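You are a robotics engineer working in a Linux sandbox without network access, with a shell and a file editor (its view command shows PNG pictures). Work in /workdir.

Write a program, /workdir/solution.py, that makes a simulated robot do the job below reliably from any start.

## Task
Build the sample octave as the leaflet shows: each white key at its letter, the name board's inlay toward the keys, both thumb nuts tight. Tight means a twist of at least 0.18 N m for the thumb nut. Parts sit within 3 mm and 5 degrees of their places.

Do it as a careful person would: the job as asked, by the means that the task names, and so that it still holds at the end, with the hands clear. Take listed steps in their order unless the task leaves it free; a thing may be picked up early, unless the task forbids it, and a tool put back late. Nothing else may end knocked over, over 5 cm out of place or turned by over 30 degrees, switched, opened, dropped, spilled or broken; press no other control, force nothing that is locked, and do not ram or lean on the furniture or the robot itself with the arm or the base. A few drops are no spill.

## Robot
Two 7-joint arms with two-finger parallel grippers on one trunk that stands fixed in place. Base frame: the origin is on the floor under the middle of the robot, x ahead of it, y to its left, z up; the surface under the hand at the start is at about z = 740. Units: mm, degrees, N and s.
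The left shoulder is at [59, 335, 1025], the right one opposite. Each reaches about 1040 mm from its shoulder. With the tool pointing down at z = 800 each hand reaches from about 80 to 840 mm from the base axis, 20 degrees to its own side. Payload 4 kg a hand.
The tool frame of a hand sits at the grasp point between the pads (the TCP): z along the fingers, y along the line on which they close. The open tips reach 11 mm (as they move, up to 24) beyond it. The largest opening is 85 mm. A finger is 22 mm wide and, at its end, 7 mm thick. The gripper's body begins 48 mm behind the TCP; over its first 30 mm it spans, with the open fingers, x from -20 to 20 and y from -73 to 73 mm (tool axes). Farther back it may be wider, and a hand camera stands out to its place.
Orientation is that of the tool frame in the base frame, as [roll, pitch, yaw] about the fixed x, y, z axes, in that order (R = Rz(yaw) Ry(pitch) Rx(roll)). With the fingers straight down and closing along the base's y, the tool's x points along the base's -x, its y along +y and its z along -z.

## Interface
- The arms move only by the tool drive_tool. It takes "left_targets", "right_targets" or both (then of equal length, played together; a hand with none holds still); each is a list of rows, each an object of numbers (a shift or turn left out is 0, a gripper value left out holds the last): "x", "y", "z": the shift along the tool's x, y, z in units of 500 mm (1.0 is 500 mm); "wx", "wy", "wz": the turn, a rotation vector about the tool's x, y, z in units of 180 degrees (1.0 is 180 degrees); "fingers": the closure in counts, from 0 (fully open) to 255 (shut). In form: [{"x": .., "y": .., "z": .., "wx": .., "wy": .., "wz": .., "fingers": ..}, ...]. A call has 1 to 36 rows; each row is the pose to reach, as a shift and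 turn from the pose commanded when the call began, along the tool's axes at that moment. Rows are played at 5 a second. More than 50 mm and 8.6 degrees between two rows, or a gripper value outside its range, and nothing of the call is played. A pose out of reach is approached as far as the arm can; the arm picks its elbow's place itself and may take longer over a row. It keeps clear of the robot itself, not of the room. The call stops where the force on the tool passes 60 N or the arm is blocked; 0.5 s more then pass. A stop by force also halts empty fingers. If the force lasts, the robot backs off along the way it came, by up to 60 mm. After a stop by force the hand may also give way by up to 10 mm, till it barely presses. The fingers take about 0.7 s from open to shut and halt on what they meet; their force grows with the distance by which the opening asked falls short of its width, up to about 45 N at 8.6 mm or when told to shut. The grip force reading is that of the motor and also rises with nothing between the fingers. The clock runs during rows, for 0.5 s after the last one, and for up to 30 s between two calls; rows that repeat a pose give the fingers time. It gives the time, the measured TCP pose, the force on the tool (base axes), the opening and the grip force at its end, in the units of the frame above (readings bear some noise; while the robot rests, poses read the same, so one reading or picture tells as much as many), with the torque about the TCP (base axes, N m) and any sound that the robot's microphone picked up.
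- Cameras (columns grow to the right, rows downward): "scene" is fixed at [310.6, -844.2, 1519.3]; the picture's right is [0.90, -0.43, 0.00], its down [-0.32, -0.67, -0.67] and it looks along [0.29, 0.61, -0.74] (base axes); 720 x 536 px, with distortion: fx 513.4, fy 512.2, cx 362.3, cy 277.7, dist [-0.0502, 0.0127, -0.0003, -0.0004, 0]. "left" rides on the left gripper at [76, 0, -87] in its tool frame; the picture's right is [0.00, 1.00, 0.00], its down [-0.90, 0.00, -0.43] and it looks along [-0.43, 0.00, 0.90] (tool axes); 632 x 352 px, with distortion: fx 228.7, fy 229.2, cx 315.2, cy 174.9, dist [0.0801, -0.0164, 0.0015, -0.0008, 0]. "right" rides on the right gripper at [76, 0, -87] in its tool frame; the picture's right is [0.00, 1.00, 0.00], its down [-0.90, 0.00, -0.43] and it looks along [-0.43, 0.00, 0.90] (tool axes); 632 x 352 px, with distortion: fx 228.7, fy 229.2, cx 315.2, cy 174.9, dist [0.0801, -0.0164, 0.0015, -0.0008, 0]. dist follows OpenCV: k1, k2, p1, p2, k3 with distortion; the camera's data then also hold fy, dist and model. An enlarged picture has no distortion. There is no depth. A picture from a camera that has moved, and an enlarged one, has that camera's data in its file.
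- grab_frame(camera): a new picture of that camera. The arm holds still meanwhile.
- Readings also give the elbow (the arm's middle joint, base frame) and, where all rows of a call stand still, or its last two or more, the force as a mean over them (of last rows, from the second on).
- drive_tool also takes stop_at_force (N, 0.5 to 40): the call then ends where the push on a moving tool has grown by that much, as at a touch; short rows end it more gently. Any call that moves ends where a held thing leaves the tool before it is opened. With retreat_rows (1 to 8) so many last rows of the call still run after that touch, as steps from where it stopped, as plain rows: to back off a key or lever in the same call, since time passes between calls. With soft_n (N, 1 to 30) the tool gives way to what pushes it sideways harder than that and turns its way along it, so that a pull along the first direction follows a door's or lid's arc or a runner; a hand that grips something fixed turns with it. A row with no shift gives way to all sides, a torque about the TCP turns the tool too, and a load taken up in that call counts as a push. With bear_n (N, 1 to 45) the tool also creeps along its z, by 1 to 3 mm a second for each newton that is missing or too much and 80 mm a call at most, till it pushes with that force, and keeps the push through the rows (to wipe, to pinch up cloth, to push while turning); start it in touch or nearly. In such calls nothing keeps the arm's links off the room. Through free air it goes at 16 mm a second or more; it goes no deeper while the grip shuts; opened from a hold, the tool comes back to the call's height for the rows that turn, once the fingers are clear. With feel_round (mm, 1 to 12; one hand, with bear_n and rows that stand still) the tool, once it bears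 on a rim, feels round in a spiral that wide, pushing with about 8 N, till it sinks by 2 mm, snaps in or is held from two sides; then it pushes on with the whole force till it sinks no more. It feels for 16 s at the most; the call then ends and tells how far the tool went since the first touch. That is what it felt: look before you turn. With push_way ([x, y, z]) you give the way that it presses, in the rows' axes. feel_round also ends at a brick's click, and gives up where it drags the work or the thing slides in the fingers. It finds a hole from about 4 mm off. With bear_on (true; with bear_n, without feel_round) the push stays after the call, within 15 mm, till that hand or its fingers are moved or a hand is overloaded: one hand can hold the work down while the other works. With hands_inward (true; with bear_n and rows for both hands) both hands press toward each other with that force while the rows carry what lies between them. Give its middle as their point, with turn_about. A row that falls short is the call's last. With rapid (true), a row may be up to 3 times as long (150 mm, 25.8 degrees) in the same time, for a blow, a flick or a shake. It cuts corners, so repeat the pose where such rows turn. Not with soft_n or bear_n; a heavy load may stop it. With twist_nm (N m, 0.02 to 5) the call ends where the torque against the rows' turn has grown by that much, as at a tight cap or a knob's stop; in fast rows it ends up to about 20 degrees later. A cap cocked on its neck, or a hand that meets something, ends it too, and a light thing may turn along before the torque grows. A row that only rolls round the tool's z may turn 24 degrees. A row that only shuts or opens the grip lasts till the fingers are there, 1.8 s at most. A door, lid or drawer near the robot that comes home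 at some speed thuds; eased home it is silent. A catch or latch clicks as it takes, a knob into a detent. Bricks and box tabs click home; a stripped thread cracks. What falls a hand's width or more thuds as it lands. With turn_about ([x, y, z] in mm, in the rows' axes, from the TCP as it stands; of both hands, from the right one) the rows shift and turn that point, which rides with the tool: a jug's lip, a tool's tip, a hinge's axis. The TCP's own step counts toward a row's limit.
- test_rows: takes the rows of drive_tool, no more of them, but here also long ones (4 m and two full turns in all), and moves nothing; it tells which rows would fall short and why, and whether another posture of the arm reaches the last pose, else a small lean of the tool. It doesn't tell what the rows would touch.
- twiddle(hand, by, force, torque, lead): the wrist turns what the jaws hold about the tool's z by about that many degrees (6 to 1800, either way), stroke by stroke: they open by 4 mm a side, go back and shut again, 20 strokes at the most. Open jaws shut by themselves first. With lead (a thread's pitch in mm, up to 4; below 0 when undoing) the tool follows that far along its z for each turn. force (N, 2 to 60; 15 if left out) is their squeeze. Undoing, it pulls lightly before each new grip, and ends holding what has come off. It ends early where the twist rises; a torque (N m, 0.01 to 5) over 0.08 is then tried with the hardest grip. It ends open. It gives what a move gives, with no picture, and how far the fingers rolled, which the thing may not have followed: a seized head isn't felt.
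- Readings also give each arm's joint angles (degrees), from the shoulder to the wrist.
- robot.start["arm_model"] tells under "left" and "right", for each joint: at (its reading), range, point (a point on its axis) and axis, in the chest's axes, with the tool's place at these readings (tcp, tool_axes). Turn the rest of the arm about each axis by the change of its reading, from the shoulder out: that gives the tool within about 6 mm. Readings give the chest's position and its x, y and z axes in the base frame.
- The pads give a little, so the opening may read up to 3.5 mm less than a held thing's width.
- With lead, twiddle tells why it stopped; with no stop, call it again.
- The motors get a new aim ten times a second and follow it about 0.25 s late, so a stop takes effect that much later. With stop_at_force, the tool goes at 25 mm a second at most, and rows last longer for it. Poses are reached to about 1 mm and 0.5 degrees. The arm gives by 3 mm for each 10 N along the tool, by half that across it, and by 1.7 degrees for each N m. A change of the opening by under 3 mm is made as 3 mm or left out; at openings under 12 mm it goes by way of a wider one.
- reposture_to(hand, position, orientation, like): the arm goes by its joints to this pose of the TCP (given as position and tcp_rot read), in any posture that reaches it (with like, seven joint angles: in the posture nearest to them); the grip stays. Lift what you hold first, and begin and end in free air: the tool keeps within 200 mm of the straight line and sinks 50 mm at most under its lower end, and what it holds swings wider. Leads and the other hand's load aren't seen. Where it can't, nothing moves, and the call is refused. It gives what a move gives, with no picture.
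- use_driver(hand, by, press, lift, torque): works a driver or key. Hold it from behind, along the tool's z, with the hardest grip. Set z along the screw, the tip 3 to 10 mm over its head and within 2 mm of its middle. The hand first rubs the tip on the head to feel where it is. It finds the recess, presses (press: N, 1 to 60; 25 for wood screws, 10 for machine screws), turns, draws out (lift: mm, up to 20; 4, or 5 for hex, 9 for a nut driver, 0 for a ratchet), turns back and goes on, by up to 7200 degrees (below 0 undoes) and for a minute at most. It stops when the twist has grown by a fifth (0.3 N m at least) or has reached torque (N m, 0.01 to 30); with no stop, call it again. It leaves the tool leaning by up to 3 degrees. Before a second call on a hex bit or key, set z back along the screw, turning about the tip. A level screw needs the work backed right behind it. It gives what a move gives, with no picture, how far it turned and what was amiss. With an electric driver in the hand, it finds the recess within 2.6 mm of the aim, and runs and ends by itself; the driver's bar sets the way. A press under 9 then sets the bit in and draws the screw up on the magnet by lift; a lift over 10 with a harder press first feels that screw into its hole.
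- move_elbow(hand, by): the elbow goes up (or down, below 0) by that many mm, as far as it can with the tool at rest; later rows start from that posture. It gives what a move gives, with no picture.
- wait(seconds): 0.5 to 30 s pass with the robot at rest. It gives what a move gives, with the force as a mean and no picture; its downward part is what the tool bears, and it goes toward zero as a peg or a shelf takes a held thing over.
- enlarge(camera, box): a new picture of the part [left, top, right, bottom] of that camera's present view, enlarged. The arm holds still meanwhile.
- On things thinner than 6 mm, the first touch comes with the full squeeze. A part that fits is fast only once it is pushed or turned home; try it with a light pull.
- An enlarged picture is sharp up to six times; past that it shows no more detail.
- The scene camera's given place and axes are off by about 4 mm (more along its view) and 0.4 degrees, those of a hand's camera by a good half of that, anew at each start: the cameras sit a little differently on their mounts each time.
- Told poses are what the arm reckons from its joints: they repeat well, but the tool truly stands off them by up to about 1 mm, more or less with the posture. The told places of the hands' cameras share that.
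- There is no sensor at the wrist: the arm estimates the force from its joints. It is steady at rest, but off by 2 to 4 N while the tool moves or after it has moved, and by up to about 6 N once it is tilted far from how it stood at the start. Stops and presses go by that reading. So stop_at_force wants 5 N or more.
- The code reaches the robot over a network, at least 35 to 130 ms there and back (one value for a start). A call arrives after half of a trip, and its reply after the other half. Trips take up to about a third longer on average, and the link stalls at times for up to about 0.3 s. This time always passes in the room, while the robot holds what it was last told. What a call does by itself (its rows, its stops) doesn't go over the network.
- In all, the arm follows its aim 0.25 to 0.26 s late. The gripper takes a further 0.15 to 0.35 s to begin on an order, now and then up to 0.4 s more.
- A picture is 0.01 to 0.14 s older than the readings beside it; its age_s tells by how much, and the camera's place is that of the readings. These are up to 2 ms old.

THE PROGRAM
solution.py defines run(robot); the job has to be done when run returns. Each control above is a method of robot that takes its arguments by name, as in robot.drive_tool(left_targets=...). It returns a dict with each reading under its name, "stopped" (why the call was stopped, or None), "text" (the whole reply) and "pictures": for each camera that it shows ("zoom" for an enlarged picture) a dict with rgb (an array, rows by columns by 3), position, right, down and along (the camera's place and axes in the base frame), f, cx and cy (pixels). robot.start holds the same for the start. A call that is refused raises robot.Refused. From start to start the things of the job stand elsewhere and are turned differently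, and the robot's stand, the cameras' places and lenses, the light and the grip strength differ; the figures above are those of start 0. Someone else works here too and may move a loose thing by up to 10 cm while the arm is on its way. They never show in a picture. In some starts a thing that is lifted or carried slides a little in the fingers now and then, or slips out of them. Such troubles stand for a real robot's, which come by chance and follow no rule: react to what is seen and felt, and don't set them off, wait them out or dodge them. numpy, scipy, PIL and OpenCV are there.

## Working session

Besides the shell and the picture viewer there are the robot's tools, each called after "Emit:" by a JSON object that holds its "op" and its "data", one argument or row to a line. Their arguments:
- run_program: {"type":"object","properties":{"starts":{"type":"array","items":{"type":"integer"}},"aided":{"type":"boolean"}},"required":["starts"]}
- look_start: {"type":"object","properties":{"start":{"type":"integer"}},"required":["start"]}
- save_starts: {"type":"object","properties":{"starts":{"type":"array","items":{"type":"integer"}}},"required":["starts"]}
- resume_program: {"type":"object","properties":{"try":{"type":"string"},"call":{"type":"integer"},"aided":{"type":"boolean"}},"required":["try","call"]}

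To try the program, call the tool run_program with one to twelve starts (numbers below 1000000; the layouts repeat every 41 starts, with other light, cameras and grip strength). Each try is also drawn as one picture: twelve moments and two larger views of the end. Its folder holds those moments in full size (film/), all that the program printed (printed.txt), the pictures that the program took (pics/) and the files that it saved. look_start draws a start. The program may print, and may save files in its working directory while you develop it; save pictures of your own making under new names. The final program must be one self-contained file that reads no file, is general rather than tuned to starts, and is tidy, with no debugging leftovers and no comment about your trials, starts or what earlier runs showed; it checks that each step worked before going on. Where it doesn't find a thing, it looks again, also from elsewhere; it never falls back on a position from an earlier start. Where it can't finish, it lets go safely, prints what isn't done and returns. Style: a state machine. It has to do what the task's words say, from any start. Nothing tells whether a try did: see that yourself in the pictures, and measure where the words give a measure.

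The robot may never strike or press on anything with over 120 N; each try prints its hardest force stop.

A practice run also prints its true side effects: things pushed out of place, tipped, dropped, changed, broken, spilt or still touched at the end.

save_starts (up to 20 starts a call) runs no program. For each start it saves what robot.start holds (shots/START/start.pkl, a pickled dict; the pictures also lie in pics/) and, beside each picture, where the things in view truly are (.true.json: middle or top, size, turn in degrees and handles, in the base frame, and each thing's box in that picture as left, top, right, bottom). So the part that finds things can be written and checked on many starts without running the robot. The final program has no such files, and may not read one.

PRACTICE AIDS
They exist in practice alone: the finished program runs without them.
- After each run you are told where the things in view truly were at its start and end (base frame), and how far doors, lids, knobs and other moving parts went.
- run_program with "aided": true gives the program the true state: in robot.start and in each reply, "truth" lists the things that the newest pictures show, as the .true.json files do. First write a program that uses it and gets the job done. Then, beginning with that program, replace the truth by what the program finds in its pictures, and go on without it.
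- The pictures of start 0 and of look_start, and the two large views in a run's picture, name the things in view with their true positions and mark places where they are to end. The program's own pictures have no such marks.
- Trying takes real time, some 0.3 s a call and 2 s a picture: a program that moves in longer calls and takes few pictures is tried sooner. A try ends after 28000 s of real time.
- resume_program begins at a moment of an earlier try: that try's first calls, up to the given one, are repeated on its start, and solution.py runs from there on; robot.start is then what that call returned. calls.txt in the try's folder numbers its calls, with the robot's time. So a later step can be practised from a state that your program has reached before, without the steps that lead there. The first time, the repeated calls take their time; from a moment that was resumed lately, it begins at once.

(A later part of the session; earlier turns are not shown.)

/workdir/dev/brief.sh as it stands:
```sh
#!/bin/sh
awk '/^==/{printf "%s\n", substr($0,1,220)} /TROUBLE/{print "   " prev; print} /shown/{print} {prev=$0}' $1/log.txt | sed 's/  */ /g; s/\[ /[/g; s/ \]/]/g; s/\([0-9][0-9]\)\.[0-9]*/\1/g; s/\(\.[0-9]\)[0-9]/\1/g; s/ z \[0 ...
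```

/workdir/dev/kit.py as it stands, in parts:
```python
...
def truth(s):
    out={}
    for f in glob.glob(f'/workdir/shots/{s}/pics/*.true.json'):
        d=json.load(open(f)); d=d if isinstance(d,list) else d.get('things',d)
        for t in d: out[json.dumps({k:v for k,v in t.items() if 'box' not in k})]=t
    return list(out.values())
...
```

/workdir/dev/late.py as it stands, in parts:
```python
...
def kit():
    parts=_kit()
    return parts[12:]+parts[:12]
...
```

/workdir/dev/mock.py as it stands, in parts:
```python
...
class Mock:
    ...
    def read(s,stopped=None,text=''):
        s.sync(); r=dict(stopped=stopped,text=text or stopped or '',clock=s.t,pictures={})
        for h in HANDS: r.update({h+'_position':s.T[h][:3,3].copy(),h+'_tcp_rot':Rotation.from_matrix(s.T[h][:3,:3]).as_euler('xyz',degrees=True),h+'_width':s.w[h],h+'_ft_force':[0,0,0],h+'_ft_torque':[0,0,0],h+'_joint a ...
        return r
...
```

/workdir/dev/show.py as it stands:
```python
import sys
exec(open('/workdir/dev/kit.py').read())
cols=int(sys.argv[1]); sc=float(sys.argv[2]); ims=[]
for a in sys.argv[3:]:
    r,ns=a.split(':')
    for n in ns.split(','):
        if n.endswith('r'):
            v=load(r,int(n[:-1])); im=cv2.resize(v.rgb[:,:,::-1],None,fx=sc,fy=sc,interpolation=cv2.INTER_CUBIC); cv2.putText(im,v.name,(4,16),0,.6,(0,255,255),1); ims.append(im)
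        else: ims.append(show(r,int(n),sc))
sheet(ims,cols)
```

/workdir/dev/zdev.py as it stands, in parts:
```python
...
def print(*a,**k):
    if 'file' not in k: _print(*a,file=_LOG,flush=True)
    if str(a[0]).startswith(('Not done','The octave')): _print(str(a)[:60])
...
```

Emit:
{"op": "run_program", "data": {
  "starts": [46,50,52,54]
}}

```text
start 46: the program ran to its end; ended at 799 s after 268 calls; force stops 0; side effects: none; picture: runs/020_start46/film.png
truly, at the start (base frame, mm): sample key frame middle [699.0, -110.0, 783.0], turned -90.0 degrees; natural key middle [700.0, 153.0, 755.0], turned -91.0 degrees; sharp key middle [716.0, 102.0, 759.0], turned -90.0 degrees; natural key middle [678.0, -274.0, 755.0], turned -90.0 degrees; sharp key middle [684.0, -316.0, 759.0], turned -90.0 degrees; natural key middle [690.0, -507.0, 755.0], turned -90.0 degrees; natural key middle [786.0, -430.0, 755.0], turned -89.0 degrees; sharp key middle [716.0, 192.0, 759.0], turned -90.0 degrees; natural key middle [679.0, 65.0, 755.0], turned -90.0 degrees; sharp key middle [716.0, -467.0, 759.0], turned -90.0 degrees; natural key middle [787.0, 236.0, 755.0], turned 93.0 degrees; sharp key middle [667.0, 294.0, 759.0], turned -87.0 degrees; natural key middle [682.0, -369.0, 755.0], turned -89.0 degrees; bass key block middle [560.0, 349.0, 784.0], turned -93.0 degrees; treble key block middle [615.0, -566.0, 784.0], turned -85.0 degrees; key slip middle [554.0, 397.0, 757.0], turned 0.0 degrees
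truly, at the end (base frame, mm): sample key frame middle [500.0, -113.0, 783.0], turned -90.0 degrees; natural key middle [700.0, 153.0, 755.0], turned -91.0 degrees; sharp key middle [716.0, 102.0, 759.0], turned -90.0 degrees; natural key middle [678.0, -274.0, 755.0], turned -90.0 degrees; sharp key middle [684.0, -316.0, 759.0], turned -90.0 degrees; natural key middle [690.0, -507.0, 755.0], turned -90.0 degrees; natural key middle [786.0, -430.0, 755.0], turned -89.0 degrees; sharp key middle [716.0, 192.0, 759.0], turned -90.0 degrees; natural key middle [679.0, 65.0, 755.0], turned -90.0 degrees; sharp key middle [716.0, -467.0, 759.0], turned -90.0 degrees; natural key middle [787.0, 236.0, 755.0], turned 93.0 degrees; sharp key middle [667.0, 294.0, 759.0], turned -87.0 degrees; natural key middle [682.0, -369.0, 755.0], turned -89.0 degrees; bass key block middle [420.0, -10.0, 800.0], turned -91.0 degrees; treble key block middle [419.0, -215.0, 800.0], turned -91.0 degrees; key slip middle [323.0, -112.0, 773.0], turned -91.0 degrees
('Not done:', 'key C, key D, key E, sharp 1, sharp 2, key F,

start 50: the program ran to its end; ended at 941 s after 633 calls; force stops 0; side effects: none; picture: runs/020_start50/film.png
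truly, at the start (base frame, mm): sample key frame middle [648.0, -172.0, 783.0], turned -88.0 degrees; natural key middle [666.0, 101.0, 755.0], turned -89.0 degrees; sharp key middle [666.0, 52.0, 759.0], turned -90.0 degrees; natural key middle [634.0, -340.0, 755.0], turned -87.0 degrees; sharp key middle [666.0, -382.0, 759.0], turned -90.0 degrees; natural key middle [625.0, -563.0, 755.0], turned -88.0 degrees; natural key middle [665.0, -475.0, 755.0], turned -92.0 degrees; sharp key middle [666.0, 142.0, 759.0], turned -90.0 degrees; natural key middle [566.0, 10.0, 755.0], turned -91.0 degrees; sharp key middle [672.0, -518.0, 759.0], turned -89.0 degrees; natural key middle [687.0, 189.0, 755.0], turned -91.0 degrees; sharp key middle [606.0, 240.0, 759.0], turned -86.0 degrees; natural key middle [640.0, -422.0, 755.0], turned -90.0 degrees; bass key block middle [562.0, 293.0, 784.0], turned -90.0 degrees; treble key block middle [454.0, -636.0, 784.0], turned 80.0 degrees; key slip middle [751.0, 352.0, 757.0], turned 171.0 degrees
truly, at the end (base frame, mm): sample key frame middle [397.0, -171.0, 783.0], turned -88.0 degrees; natural key middle [666.0, 101.0, 755.0], turned -89.0 degrees; sharp key middle [666.0, 52.0, 759.0], turned -90.0 degrees; natural key middle [634.0, -340.0, 755.0], turned -87.0 degrees; sharp key middle [666.0, -382.0, 759.0], turned -90.0 degrees; natural key middle [625.0, -563.0, 755.0], turned -88.0 degrees; natural key middle [665.0, -475.0, 755.0], turned -92.0 degrees; sharp key middle [666.0, 142.0, 759.0], turned -90.0 degrees; natural key middle [566.0, 10.0, 755.0], turned -91.0 degrees; sharp key middle [672.0, -518.0, 759.0], turned -89.0 degrees; natural key middle [687.0, 189.0, 755.0], turned -91.0 degrees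; sharp key middle [606.0, 240.0, 759.0], turned -86.0 degrees; natural key middle [640.0, -422.0, 755.0], turned -90.0 degrees; bass key block middle [562.0, 293.0, 784.0], turned -90.0 degrees; treble key block middle [454.0, -636.0, 784.0], turned 80.0 degrees; key slip middle [751.0, 352.0, 757.0], turned 171.0 degrees
('Not done:', 'stop rail, left thumb nut, right thumb nut, b

start 52: the program ran to its end; ended at 765 s after 249 calls; force stops 0; side effects: none; picture: runs/020_start52/film.png
truly, at the start (base frame, mm): sample key frame middle [675.0, -12.0, 783.0], turned -94.0 degrees; natural key middle [713.0, 245.0, 755.0], turned -93.0 degrees; sharp key middle [716.0, 202.0, 759.0], turned -90.0 degrees; natural key middle [697.0, -194.0, 755.0], turned -90.0 degrees; sharp key middle [716.0, -232.0, 759.0], turned -90.0 degrees; natural key middle [690.0, -407.0, 755.0], turned -90.0 degrees; natural key middle [726.0, -319.0, 755.0], turned -91.0 degrees; sharp key middle [697.0, 289.0, 759.0], turned -91.0 degrees; natural key middle [697.0, 164.0, 755.0], turned -89.0 degrees; sharp key middle [723.0, -360.0, 759.0], turned -90.0 degrees; natural key middle [704.0, 334.0, 755.0], turned -91.0 degrees; sharp key middle [634.0, 384.0, 759.0], turned -94.0 degrees; natural key middle [672.0, -272.0, 755.0], turned -92.0 degrees; bass key block middle [544.0, 446.0, 784.0], turned -95.0 degrees; treble key block middle [551.0, -500.0, 784.0], turned -117.0 degrees; key slip middle [606.0, 510.0, 757.0], turned 3.0 degrees
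truly, at the end (base frame, mm): sample key frame middle [479.0, -13.0, 783.0], turned -94.0 degrees; natural key middle [713.0, 245.0, 755.0], turned -93.0 degrees; sharp key middle [716.0, 202.0, 759.0], turned -90.0 degrees; natural key middle [697.0, -194.0, 755.0], turned -90.0 degrees; sharp key middle [716.0, -232.0, 759.0], turned -90.0 degrees; natural key middle [690.0, -407.0, 755.0], turned -90.0 degrees; natural key middle [726.0, -319.0, 755.0], turned -91.0 degrees; sharp key middle [697.0, 289.0, 759.0], turned -91.0 degrees; natural key middle [697.0, 164.0, 755.0], turned -89.0 degrees; sharp key middle [723.0, -360.0, 759.0], turned -90.0 degrees; natural key middle [704.0, 334.0, 755.0], turned -91.0 degrees; sharp key middle [634.0, 384.0, 759.0], turned -94.0 degrees; natural key middle [672.0, -272.0, 755.0], turned -92.0 degrees; bass key block middle [407.0, 95.0, 800.0], turned -94.0 degrees; treble key block middle [391.0, -110.0, 800.0], turned -94.0 degrees; key slip middle [302.0, 0.0, 773.0], turned -94.0 degrees
('Not done:', 'key C, key D, key E, sharp 1, sharp 2, key F,

start 54: the program ran to its end; ended at 1396 s after 757 calls; force stops 0; side effects: none; picture: runs/020_start54/film.png
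truly, at the start (base frame, mm): sample key frame middle [705.0, -134.0, 783.0], turned -90.0 degrees; natural key middle [686.0, 137.0, 755.0], turned -90.0 degrees; sharp key middle [693.0, 84.0, 759.0], turned -91.0 degrees; natural key middle [592.0, -290.0, 755.0], turned -89.0 degrees; sharp key middle [716.0, -332.0, 759.0], turned -90.0 degrees; natural key middle [674.0, -520.0, 755.0], turned -93.0 degrees; natural key middle [739.0, -422.0, 755.0], turned -92.0 degrees; sharp key middle [754.0, 199.0, 759.0], turned -92.0 degrees; natural key middle [620.0, 29.0, 755.0], turned -92.0 degrees; sharp key middle [716.0, -467.0, 759.0], turned -90.0 degrees; natural key middle [671.0, 243.0, 755.0], turned -89.0 degrees; sharp key middle [704.0, 293.0, 759.0], turned -93.0 degrees; natural key middle [690.0, -372.0, 755.0], turned -90.0 degrees; bass key block middle [570.0, 349.0, 784.0], turned -90.0 degrees; treble key block middle [909.0, -598.0, 784.0], turned -1.0 degrees; key slip middle [662.0, 405.0, 757.0], turned 2.0 degrees
truly, at the end (base frame, mm): sample key frame middle [466.0, -133.0, 783.0], turned -90.0 degrees; natural key middle [686.0, 137.0, 755.0], turned -90.0 degrees; sharp key middle [693.0, 84.0, 759.0], turned -91.0 degrees; natural key middle [592.0, -290.0, 755.0], turned -89.0 degrees; sharp key middle [716.0, -332.0, 759.0], turned -90.0 degrees; natural key middle [674.0, -520.0, 755.0], turned -93.0 degrees; natural key middle [739.0, -422.0, 755.0], turned -92.0 degrees; sharp key middle [754.0, 199.0, 759.0], turned -92.0 degrees; natural key middle [620.0, 29.0, 755.0], turned -92.0 degrees; sharp key middle [716.0, -467.0, 759.0], turned -90.0 degrees; natural key middle [671.0, 243.0, 755.0], turned -89.0 degrees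; sharp key middle [704.0, 293.0, 759.0], turned -93.0 degrees; natural key middle [690.0, -372.0, 755.0], turned -90.0 degrees; bass key block middle [385.0, -31.0, 800.0], turned -90.0 degrees; treble key block middle [909.0, -598.0, 784.0], turned -1.0 degrees; key slip middle [662.0, 405.0, 757.0], turned 2.0 degrees
('Not done:', 'treble key block, key slip, name board, key C
```

```bash
cd /workdir; for s in 46 52; do echo "-- $s"; dev/brief.sh runs/020_start$s 140; done; echo -- 50; dev/brief.sh runs/020_start50 140 | head -9; echo -- 54;  dev/brief.sh runs/020_start54 140 | head -30; grep -h "twiddle" runs/020_start*/log.txt | cut -c1-260
```

```text
-- 46
== frame right at [529 -109 -0.2] grip [188 0. 40] cost 0.0 to [329 -109 -0.2] table 0
 fit v036 64 q 0.4 [0.1 -0.0 0. 0. -0. -0.0]
 TROUBLE the fingers did not close on the frame
== frame right at [528 -109 -0.1] grip [188 0. 40] cost 0.0 to [328 -109 -0.1] table 0
== stop rail right at [689 -628 179] grip [-49 -0. 26] z [-0.1 0. -0.9] flip True cost 11 to [601 -114 -90] seat 0
stop rail: shown 0.5 error 1.1 [-0.1 -0.1 -0.9]
== left thumb nut right at [751 -571 -3.0] grip [0.0 0. 26] z [0.1 0. -0.9] cost 2.7 to [660 -640 89] table 0
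== left thumb nut right at [660 -640 89] grip [0. 0. 26] flip True cost 0.0 to [603 -11 134] seat 0
left thumb nut: shown 0.8 error 2.2 [-0.3 -0. -2.1]
== right thumb nut right at [977 -476 -2.1] grip [-10 0. 26] z [0.7 0. -0.6] cost 18 to [740 -200 89] table 0
== right thumb nut right at [740 -200 89] grip [0. 0. 26] flip True cost 0.0 to [601 -215 89] seat 0
right thumb nut: shown 0.8 error 1.9 [0.2 -0. -1.4]
== bass key block left at [559 348 -3.1] grip [22 0. 65] cost 0.0 to [419 -9.3 -0.4] seat 0
bass key block: shown 1.0 error 0.9 [0.8 -0. 0.4]
== treble key block right at [614 -565 4.9] grip [22 0. 65] cost 0.0 to [416 -215 -0.4] seat 0
treble key block: shown 0.9 error 1.2 [0.8 -0. -0.3]
== key slip left at [553 396 -179] grip [-30 0. 50] flip True cost 3.0 to [321 -110 89] seat 0
key slip: shown 0.9 error 1.5 [-0.2 0. 0.9]
== name board left at [872 370 149] grip [15 0. 48] z [-0.4 0. -0.9] cost 9.0 to [487 -112 89] seat 0
name board: shown 0.7 error 3.6 [-1. -0. 2.1]
-- 52
== frame right at [505 0.3 -4.2] grip [188 0.2 40] z [0. 0.1 -0.9] cost 2.7 to [305 0.3 -4.2] table 0
== stop rail right at [771 -531 -178] grip [-24 -0. 27] z [-0.2 0. -0.9] flip True cost 8.3 to [581 -22 -94] seat 0
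stop rail: shown 1.0 error 2.3 [-0.5 -0.1 -2.2]
== left thumb nut right at [732 -467 -3.] grip [0. 0. 26] cost 0.0 to [589 79 40] seat 0
 call 86 drive_tool stopped in row 1 (right hand): the held thing left the tool; the commanded pose is now the
 TROUBLE stopped in row 1 (right hand): the held thing left the tool; the commanded pose is now the measured one
== left thumb nut right at [898 -442 -5.9] grip [-3.8 0. 28] z [0.5 0. -0.8] cost 10 to [700 -520 -94] table 0
== left thumb nut right at [700 -520 -94] grip [0. 0. 26] cost 0.0 to [588 81 -49] seat 0
left thumb nut: shown 0.8 error 2.1 [-0.3 -0.1 -1.9]
== right thumb nut right at [732 -468 0.8] grip [0. 0. 26] cost 0.0 to [574 -123 -4.2] seat 0
right thumb nut: shown 0.8 error 2.0 [-0.8 -0. -1.4]
== bass key block left at [543 446 -5.2] grip [22 0. 65] cost 0.0 to [406 94 -4.2] seat 0
bass key block: shown 0.8 error 1.3 [0.5 -0.1 -0.4]
== treble key block right at [549 -500 -26] grip [22 0. 65] cost 0.0 to [390 -109 -4.2] seat 0
treble key block: shown 0.9 error 0.8 [0.6 0. -0.4]
== key slip left at [605 510 -176] grip [-30 0. 50] flip True cost 3.0 to [302 0.5 85] seat 0
key slip: shown 0.9 error 1.2 [-0.2 0.1 0.5]
== name board left at [778 453 -178] grip [-14 -0. 47] z [-0.2 0. -0.9] flip True cost 8.3 to [468 -12 85] seat 0
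name board: shown 0.6 error 0.6 [-0.4 -0. -0.3]
-- 50
== frame right at [479 -178 2.0] grip [188 0. 40] cost 0.0 to [229 -178 2.0] table 0
== stop rail right at [627 -722 11] grip [25 0. 26] cost 0.0 to [500 -168 92] seat 0
 fit v102 3 q 0.3 [0.5 -0.0 0. -0. -0. 0.0]
 TROUBLE the stop rail is not where it was
== stop rail right at [627 -722 11] grip [25 0. 26] cost 0.0 to [499 -168 92] seat 0
 fit v199 3 q 0.2 [0.6 0.2 0. 0. 0. -1.0]
 TROUBLE the stop rail is not where it was
== stop rail right at [627 -722 11] grip [25 0. 26] cost 0.0 to [499 -168 92] seat 0
 fit v296 3 q 0.3 [0.3 0.0 0. -0. 0. 0.0]
-- 54
== frame right at [536 -134 0.2] grip [188 0. 40] cost 0.0 to [296 -134 0.2] table 0
== stop rail right at [578 -571 -178] grip [-25 0. 26] flip True cost 3.0 to [567 -132 -89] seat 0
 call 170 drive_tool stopped in row 4 (right hand): the held thing left the tool; the commanded pose is now the
 TROUBLE stopped in row 4 (right hand): the held thing left the tool; the commanded pose is now the measured one
== stop rail right at [579 -578 -3.3] grip [25 0. 26] cost 0.0 to [568 -132 90] seat 0
 call 228 drive_tool stopped in row 4 (right hand): the held thing left the tool; the commanded pose is now the
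 TROUBLE stopped in row 4 (right hand): the held thing left the tool; the commanded pose is now the measured one
== stop rail right at [579 -573 178] grip [-25 0. 26] flip True cost 3.0 to [568 -132 -89] seat 0
stop rail: shown 0.7 error 2.4 [0. -0.1 -1.9]
== left thumb nut right at [798 -588 -6.2] grip [-2.7 -2.7 28] z [0.3 0.3 -0.8] cost 10 to [700 -600 -6.2] table 0
== left thumb nut right at [700 -600 -6.2] grip [0. 0. 26] cost 0.0 to [568 -29 0.1] seat 0
left thumb nut: shown 0.9 error 2.2 [0. -0. -2.]
== right thumb nut right at [799 -633 -4.1] grip [-0.3 0. 28] z [0.4 0. -0.9] cost 8.0 to [700 -600 -4.1] table 0
== right thumb nut right at [700 -600 -4.1] grip [0. 0. 26] cost 0.0 to [569 -235 0.1] seat 0
right thumb nut: shown 0.8 error 2.4 [-0.9 -0. -1.8]
== bass key block left at [569 349 -0.3] grip [22 0. 65] cost 0.0 to [385 -30 0.0] seat 0
bass key block: shown 0.9 error 0.3 [0.2 -0.2 0.]
 choose call 369 t=873 pic 191
 TROUBLE there is no way to take the treble key block
 choose call 417 t=908 pic 223
 TROUBLE there is no way to take the treble key block
 choose call 465 t=972 pic 255
 TROUBLE there is no way to take the treble key block
 choose call 513 t=1033 pic 287
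 TROUBLE there is no way to take the treble key block
 choose call 561 t=1097 pic 319
 TROUBLE there is no way to take the treble key block
 choose call 609 t=1160 pic 351
 TROUBLE there is no way to take the treble key block
 choose call 657 t=1225 pic 383
   call 163 twiddle fingers rolled: 870.0 / strokes: 6
   call 164 twiddle fingers rolled: 710.0 / strokes: 5
   call 165 twiddle fingers rolled: 410.0 / strokes: 5 / stopped: the twist at the wrist rose to the torque asked for
   call 193 twiddle fingers rolled: 900.0 / strokes: 6
   call 194 twiddle fingers rolled: 720.0 / strokes: 5
   call 195 twiddle fingers rolled: 373.0 / strokes: 5 / stopped: the twist at the wrist rose to the torque asked for
   call 162 twiddle fingers rolled: 880.0 / strokes: 6
   call 163 twiddle fingers rolled: 730.0 / strokes: 5
   call 164 twiddle fingers rolled: 373.0 / strokes: 5 / stopped: the twist at the wrist rose to the torque asked for
   call 179 twiddle fingers rolled: 890.0 / strokes: 6
   call 180 twiddle fingers rolled: 900.0 / strokes: 6
   call 181 twiddle fingers rolled: 193.0 / strokes: 4 / stopped: the twist at the wrist rose to the torque asked for
   call 319 twiddle fingers rolled: 870.0 / strokes: 6
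   call 320 twiddle fingers rolled: 720.0 / strokes: 5
   call 321 twiddle fingers rolled: 438.0 / strokes: 5 / stopped: the twist at the wrist rose to the torque asked for
   call 348 twiddle fingers rolled: 910.0 / strokes: 6
   call 349 twiddle fingers rolled: 720.0 / strokes: 5
   call 350 twiddle fingers rolled: 335.0 / strokes: 4 / stopped: the twist at the wrist rose to the torque asked for
```

View /workdir/runs/020_start46/film.png

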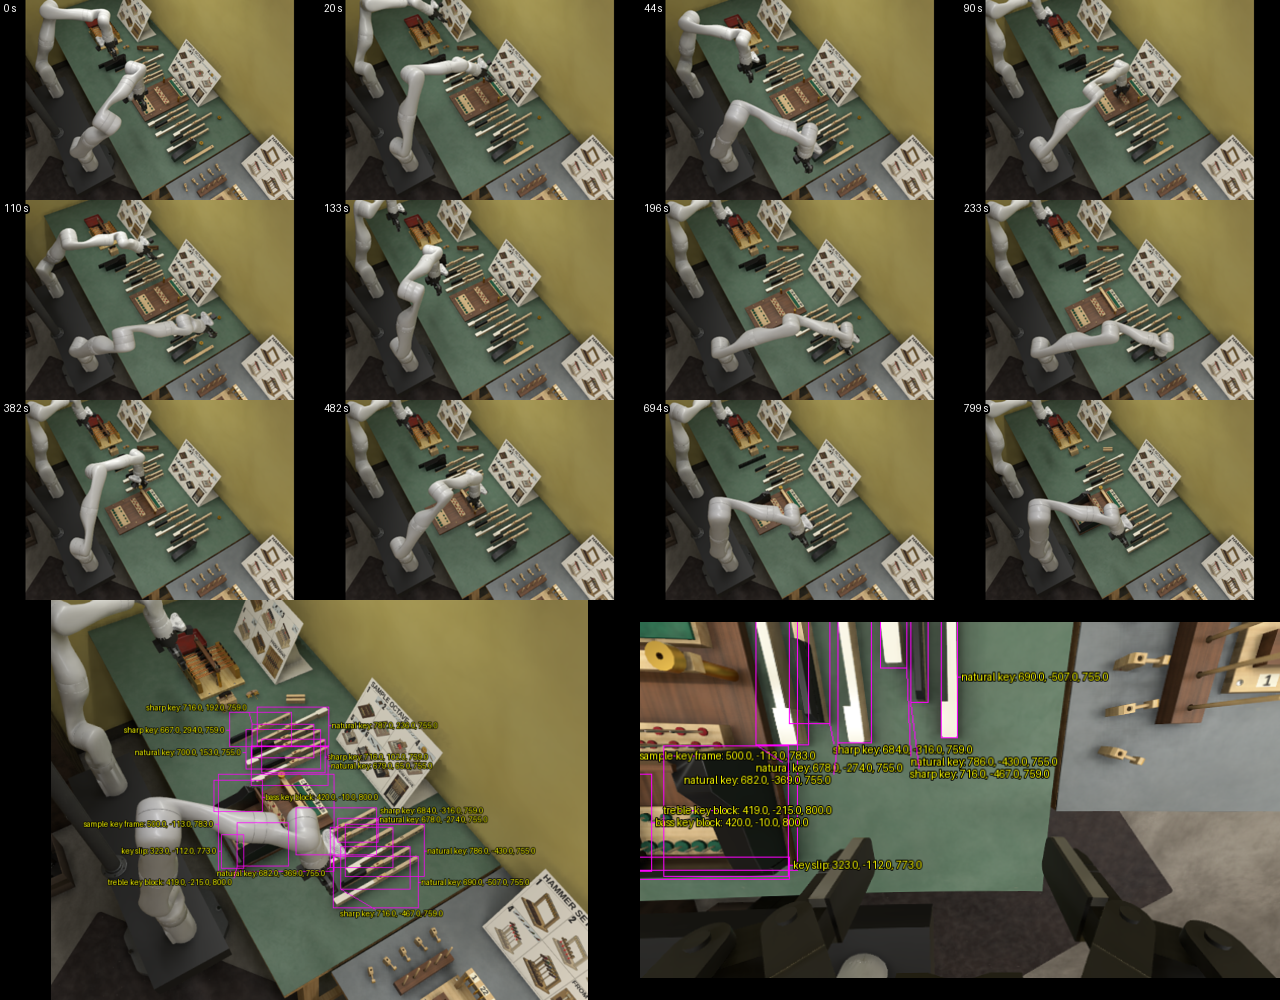

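```bash
cd /workdir && for s in 46 52; do awk '/^==/{n=$2" "$3" "$4; seat=($0~/ seat /)} /^lower/{f=1} f&&/feel/{if(seat) print n, substr($0,index($0," to ")); f=0}' runs/020_start$s/log.txt | sed 's/  */ /g' | cut -c1-120; done; grep -h "^check" runs/020_start46/log.txt; grep -n "fit v10[012]\|^approach\|^survey" runs/020_start50/log.txt | head -9; grep -m1 "^  frame" runs/020_start50/log.txt | cut -c1-260
```

```text
stop rail right to [-0.46 0.01 0.57] [-0.05 -0.79 -0.22] F [-1.2 0.8 3.9] w 18.1
left thumb nut to [-0.29 -0.38 3.87] [-0.05 -0.06 -0.17] F [-2.8 -0.1 1.4] w 24.8
right thumb nut to [-0.01 -0.12 3.03] [ 0.01 0.14 -0.53] F [-0.5 2.9 0.8] w 25.2
bass key block to [0.19 0.25 3.97] [-0.37 0.11 0.07] F [-0.4 -1. -0.9] w 36.8
treble key block to [ 1.46 -0.1 1.98] [-0.22 0.43 -0.01] F [ 1.6 -1.4 2.9] w 36.8
key slip left to [-0.48 -0.78 6.99] [-0.11 -0.41 -0.03] F [0.3 0.7 1.6] w 12.7
key slip left to [-0.23 -0.68 3.1 ] [ 0.01 -0.04 0.07] F [-0.3 0.1 2.4] w 12.7
name board left to [0.75 0.06 3.89] [-0.2 -0.14 0.01] F [-0.6 0.3 7.1] w 8.0
stop rail right to [ 0.15 -0.09 0.47] [-0.19 -0.14 -0.11] F [-1.5 -2.4 1.2] w 17.9
left thumb nut to [0.46 0.46 4.21] [-0.29 -0.18 0.17] F [-2.2 -1.9 2.6] w 24.9
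right thumb nut to [0.16 0.02 4.26] [-0.07 0.07 0.15] F [-1.8 -1.1 1.3] w 24.9
bass key block to [ 1.18 -0.13 2.57] [ 0.08 -0.14 -0.39] F [-0.2 1.6 1.9] w 36.7
treble key block to [ 0.78 -0.3 2.81] [ 0.08 0.02 -0.06] F [ 1.1 -1.4 -0.2] w 36.7
key slip left to [ 0.32 -0.22 2.91] [ 0.01 -0.17 -0.23] F [-0.7 1.7 8.2] w 12.9
name board left to [ 0.35 -1.02 1.77] [0.25 0.08 0. ] F [ 3.3 -2.3 5.8] w 8.1
check call 136 t=212 pic 74
check call 167 t=437 pic 81
check call 197 t=659 pic 88
check call 212 t=687 pic 92
check call 229 t=718 pic 97
check call 249 t=758 pic 102
check call 265 t=791 pic 106
5:survey call 6 t=21 pic 2
8:survey call 54 t=60 pic 34
11:survey call 102 t=126 pic 66
16:approach call 150 t=190 pic 98
20:   fit v100 64 q 0.58 [-0.1  -0.08  0.01 -0.   -0.   -0.05]
24:   fit v101 64 q 0.94 [-0.91 -0.38  0.74  0.01 -0.16  0.11]
27:approach call 164 t=252 pic 101
28:   fit v102 3 q 0.30 [ 0.52 -0.04  0.   -0.   -0.    0.06]
30:approach: the stop rail is not where it was
  frame:[ 479 -178    2] stop rail:- left thumb nut:[ 718 -650   -6] right thumb nut:[ 941 -563   -2] bass key block:[561 293   0] treble key block:[ 454 -636  170] key slip:[750 352  -9] name board:[ 764  290 -180] key C:[679 106   1] key D:[ 646 -340    3] k
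```

```bash
cd /workdir && python3 dev/show.py 3 0.9 020_start46:89r,107r,107 020_start50:102 020_start46:36,106
```

```text
(no output)
```

View /tmp/m.png

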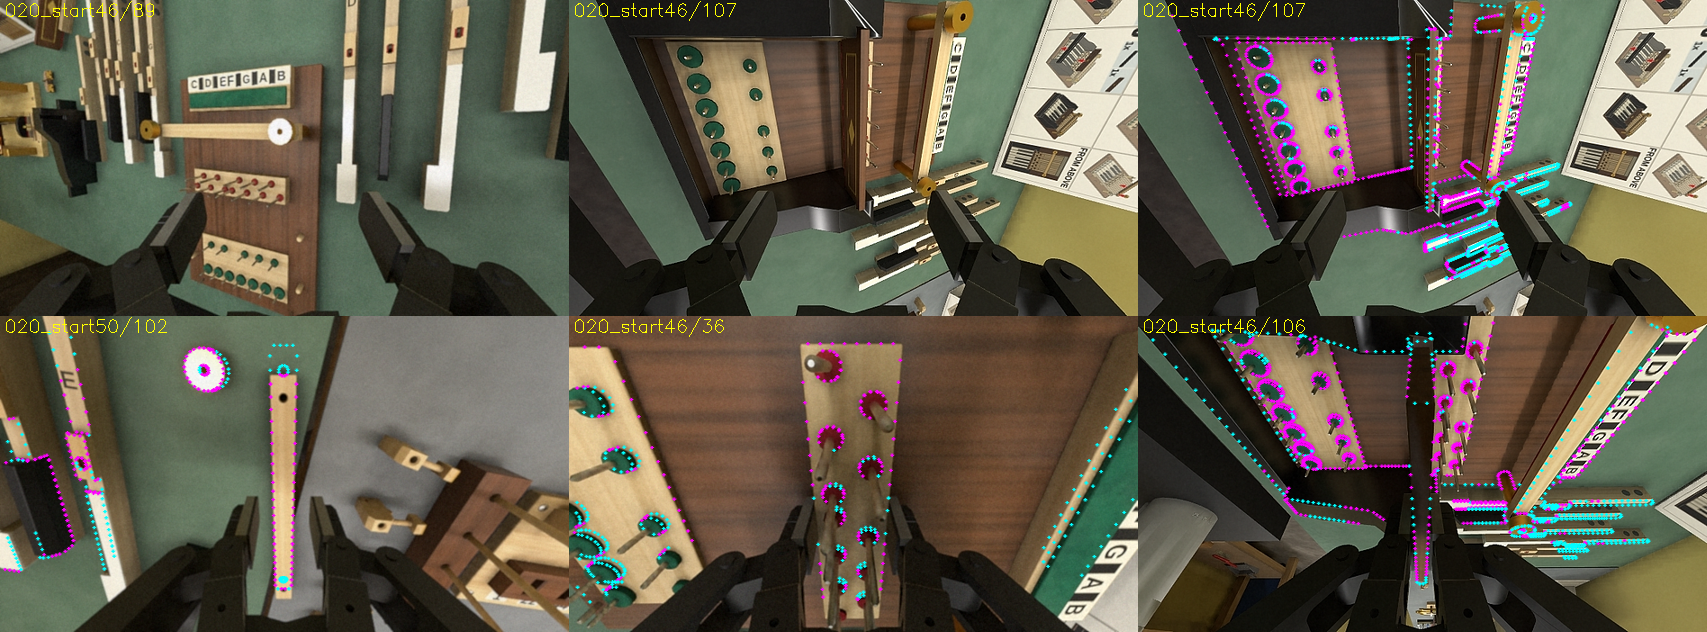

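```bash
cd /workdir && grep -h -B1 "^   call.*held thing" runs/0{16,17,18,19,20}_start*/log.txt | grep -v "^--" | cut -c1-60 | paste - - ; grep -h "like" runs/020_start*/log.txt | awk '{printf "%s %s%s%s%s | ",$5,$7,$8,$9,$10}'; echo; python3 - <<'EOF'
exec(open('/workdir/dev/kit.py').read())
print([ {k:v for k,v in t.items() if 'box' not in k} for t in truth(5) if 'frame' in t['name']][0])
EOF
cat dev/fitframe.py | head -30
```

```text
   off 69 left 14 [ 47.54 171.38  26.49] [-0.2   0.4  -1.29]	   call 69 drive_tool stopped in row 6 (left hand): the held
carry call 101 t=180 pic 57	   call 102 drive_tool stopped in row 4 (left hand): the hel
carry call 354 t=628 pic 182	   call 356 drive_tool stopped in row 5 (left hand): the hel
carry call 381 t=600 pic 216	   call 382 drive_tool stopped in row 4 (right hand): the he
carry call 439 t=686 pic 250	   call 441 drive_tool stopped in row 5 (right hand): the he
carry call 591 t=970 pic 309	   call 593 drive_tool stopped in row 4 (right hand): the he
carry call 84 t=142 pic 43	   call 86 drive_tool stopped in row 1 (right hand): the hel
carry call 169 t=240 pic 103	   call 170 drive_tool stopped in row 4 (right hand): the he
carry call 227 t=321 pic 137	   call 228 drive_tool stopped in row 4 (right hand): the he
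0.44 [0.0.-0.] | 0.34 [-0.0.-0.] | 0.36 [-0.0.-0.] | 0.72 [0.-0.-0.] | 0.30 [-0.-0.0.] | 0.62 [0.25-0.0. | 0.43 [0.03-3.5-4. | 0.44 [0.03-3.5-4. | 0.73 [-0.250.-0.] | 0.76 [-0.-4.-0.] | 0.46 [-0.-0.-0.] | 0.64 [-0.-0.0.] | 0.61 [-0.-0.0.] | 0.42 [0.0.0.] | 0.59 [-0.0.-0.] | 0.66 [-0.-4.-1.5] | 0.66 [-0.-4.-1.5] | 0.58 [0.0.-0.] | 0.79 [-0.250.-0.] | 0.51 [0.-3.0.] | 0.53 [-0.0.-0.] | 0.86 [0.0.0.] | 0.50 [-0.0.-0.] | 0.61 [-0.0.-0.] | 0.48 [0.0.0.] | 0.71 [-0.0.-0.] | 
{'name': 'sample key frame', 'centre': [699.0, -110.0, 783.0], 'size': [250.0, 378.0, 87.0], 'yaw': -90.0, 'tilt': 0, 'foot_top_z': [740.0, 827.0]}
from meas import *
pics=[load('006_start0',f'f{i}') for i in range(12)]+[load('005_start0',n) for n in('top0','top1','ob1','ob2')]
par=dict(X=608,Y=-74,yaw=.7,mx=-3,my=0,mz=0,ax=0,ay=0,az=0,
 fr0=-160.3,fr1=-81,frw=82,frz=20,ba0=1.2,ba1=38,baw=82,baz=33,la0=162.4,la1=185,law=87.5,laz=32,fe0=136.6,fe1=161,few=83,fez=34.5,
 pitch=13.7,rn=11,rs=29,rr=5.3,rz=35,gn=-145,gs=-97.6,gr=9.8,gsr=6.5,gz=24,gsz=24,bz=14,bl=189,bw=125,
 px=103,py=103,pr=8,pz=67,sr=3,sz=86,d0=-127.5,d1=-47.5,dy=102,dr=4,dz=29,dtr=2.7,sx=-176.4,sy=89.5,spr=2,spz=28.4,pinr=1.7)
NAT=[0,2,4,5,7,9,11];SH=[1,3,6,8,10]
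def model(q,p,c):
    g=type('o',(),q); R=Rot.from_euler('z',g.yaw,degrees=True).as_matrix(); t=np.array([g.X,g.Y,740]); C=R.T@(c[0]-t)
    E=[rect(g.fr0,g.fr1,-g.frw,g.frw,g.frz,14,1),rect(g.ba0,g.ba1,-g.baw,g.baw,g.baz,10,1),rect(g.la0,g.la1,-g.law,g.law,g.laz,10,1,'blr'),
       rect(g.fe0,g.fe1,-g.few,g.few,g.fez,10,-1,'b')]
    for i in range(12):
        y=(5.5-i)*g.pitch
        x=g.rn if i in NAT else g.rs
        E.append(circ(x,y,g.rz,g.rr,12,-1,C,g.baz))
        E.append(cyl(x,y,52,68,g.pinr,3,C))
        if i in SH: E.append(circ(g.gs,y,g.gsz,g.gsr,12,-1,C,g.frz))
        else: E.append(circ(g.gn,(3-NAT.index(i))*g.pitch*12/7,g.gz,g.gr,12,-1,C,g.frz))
    for s in(1,-1):
        E+=[cyl(g.px,s*g.py,20,62,g.pr,8,C),circ(g.px,s*g.py,g.pz,g.pr-.5,16,1),cyl(g.px,s*g.py,74,83,g.sr,4,C,1)]
        for x in(g.d0,g.d1): E+=[cyl(x,s*g.dy,16,25,g.dr,4,C,1),circ(x,s*g.dy,g.dz,g.dtr,10,1)]
        E+=[cyl(g.sx,s*g.sy,16,26,g.spr,4,C),circ(g.sx,s*g.sy,g.spz,g.spr-.3,8,1)]
    E+=[rect(-g.bl,g.bl,-g.bw,g.bw,g.bz-1,20,0,'lrb')]
    return place(np.vstack(E),R,t)
for p in pics:
    for k in range(6): par[f"j{p['name']}{k}"]=0
def camf(q,p): return cam(p,np.array([q[k] for k in('mx','my','mz','ax','ay','az')]),np.array([q[f"j{p['name']}{k}"] for k in range(6)]))
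par['mx']=-3.3
prior={k:(.3 if k[-1] in '012' else .05) for k in par if k[0]=='j'}; prior.update(ax=.3,ay=.3,az=.3,bl=.01,bz=.01)
q,sd=fit(pics,model,par,['X','Y','yaw','mx','my','mz','ax','ay','az'],(10,6,4),prior,camf); par.update(q); print({k:round(q[k],2) for k in sd})
```

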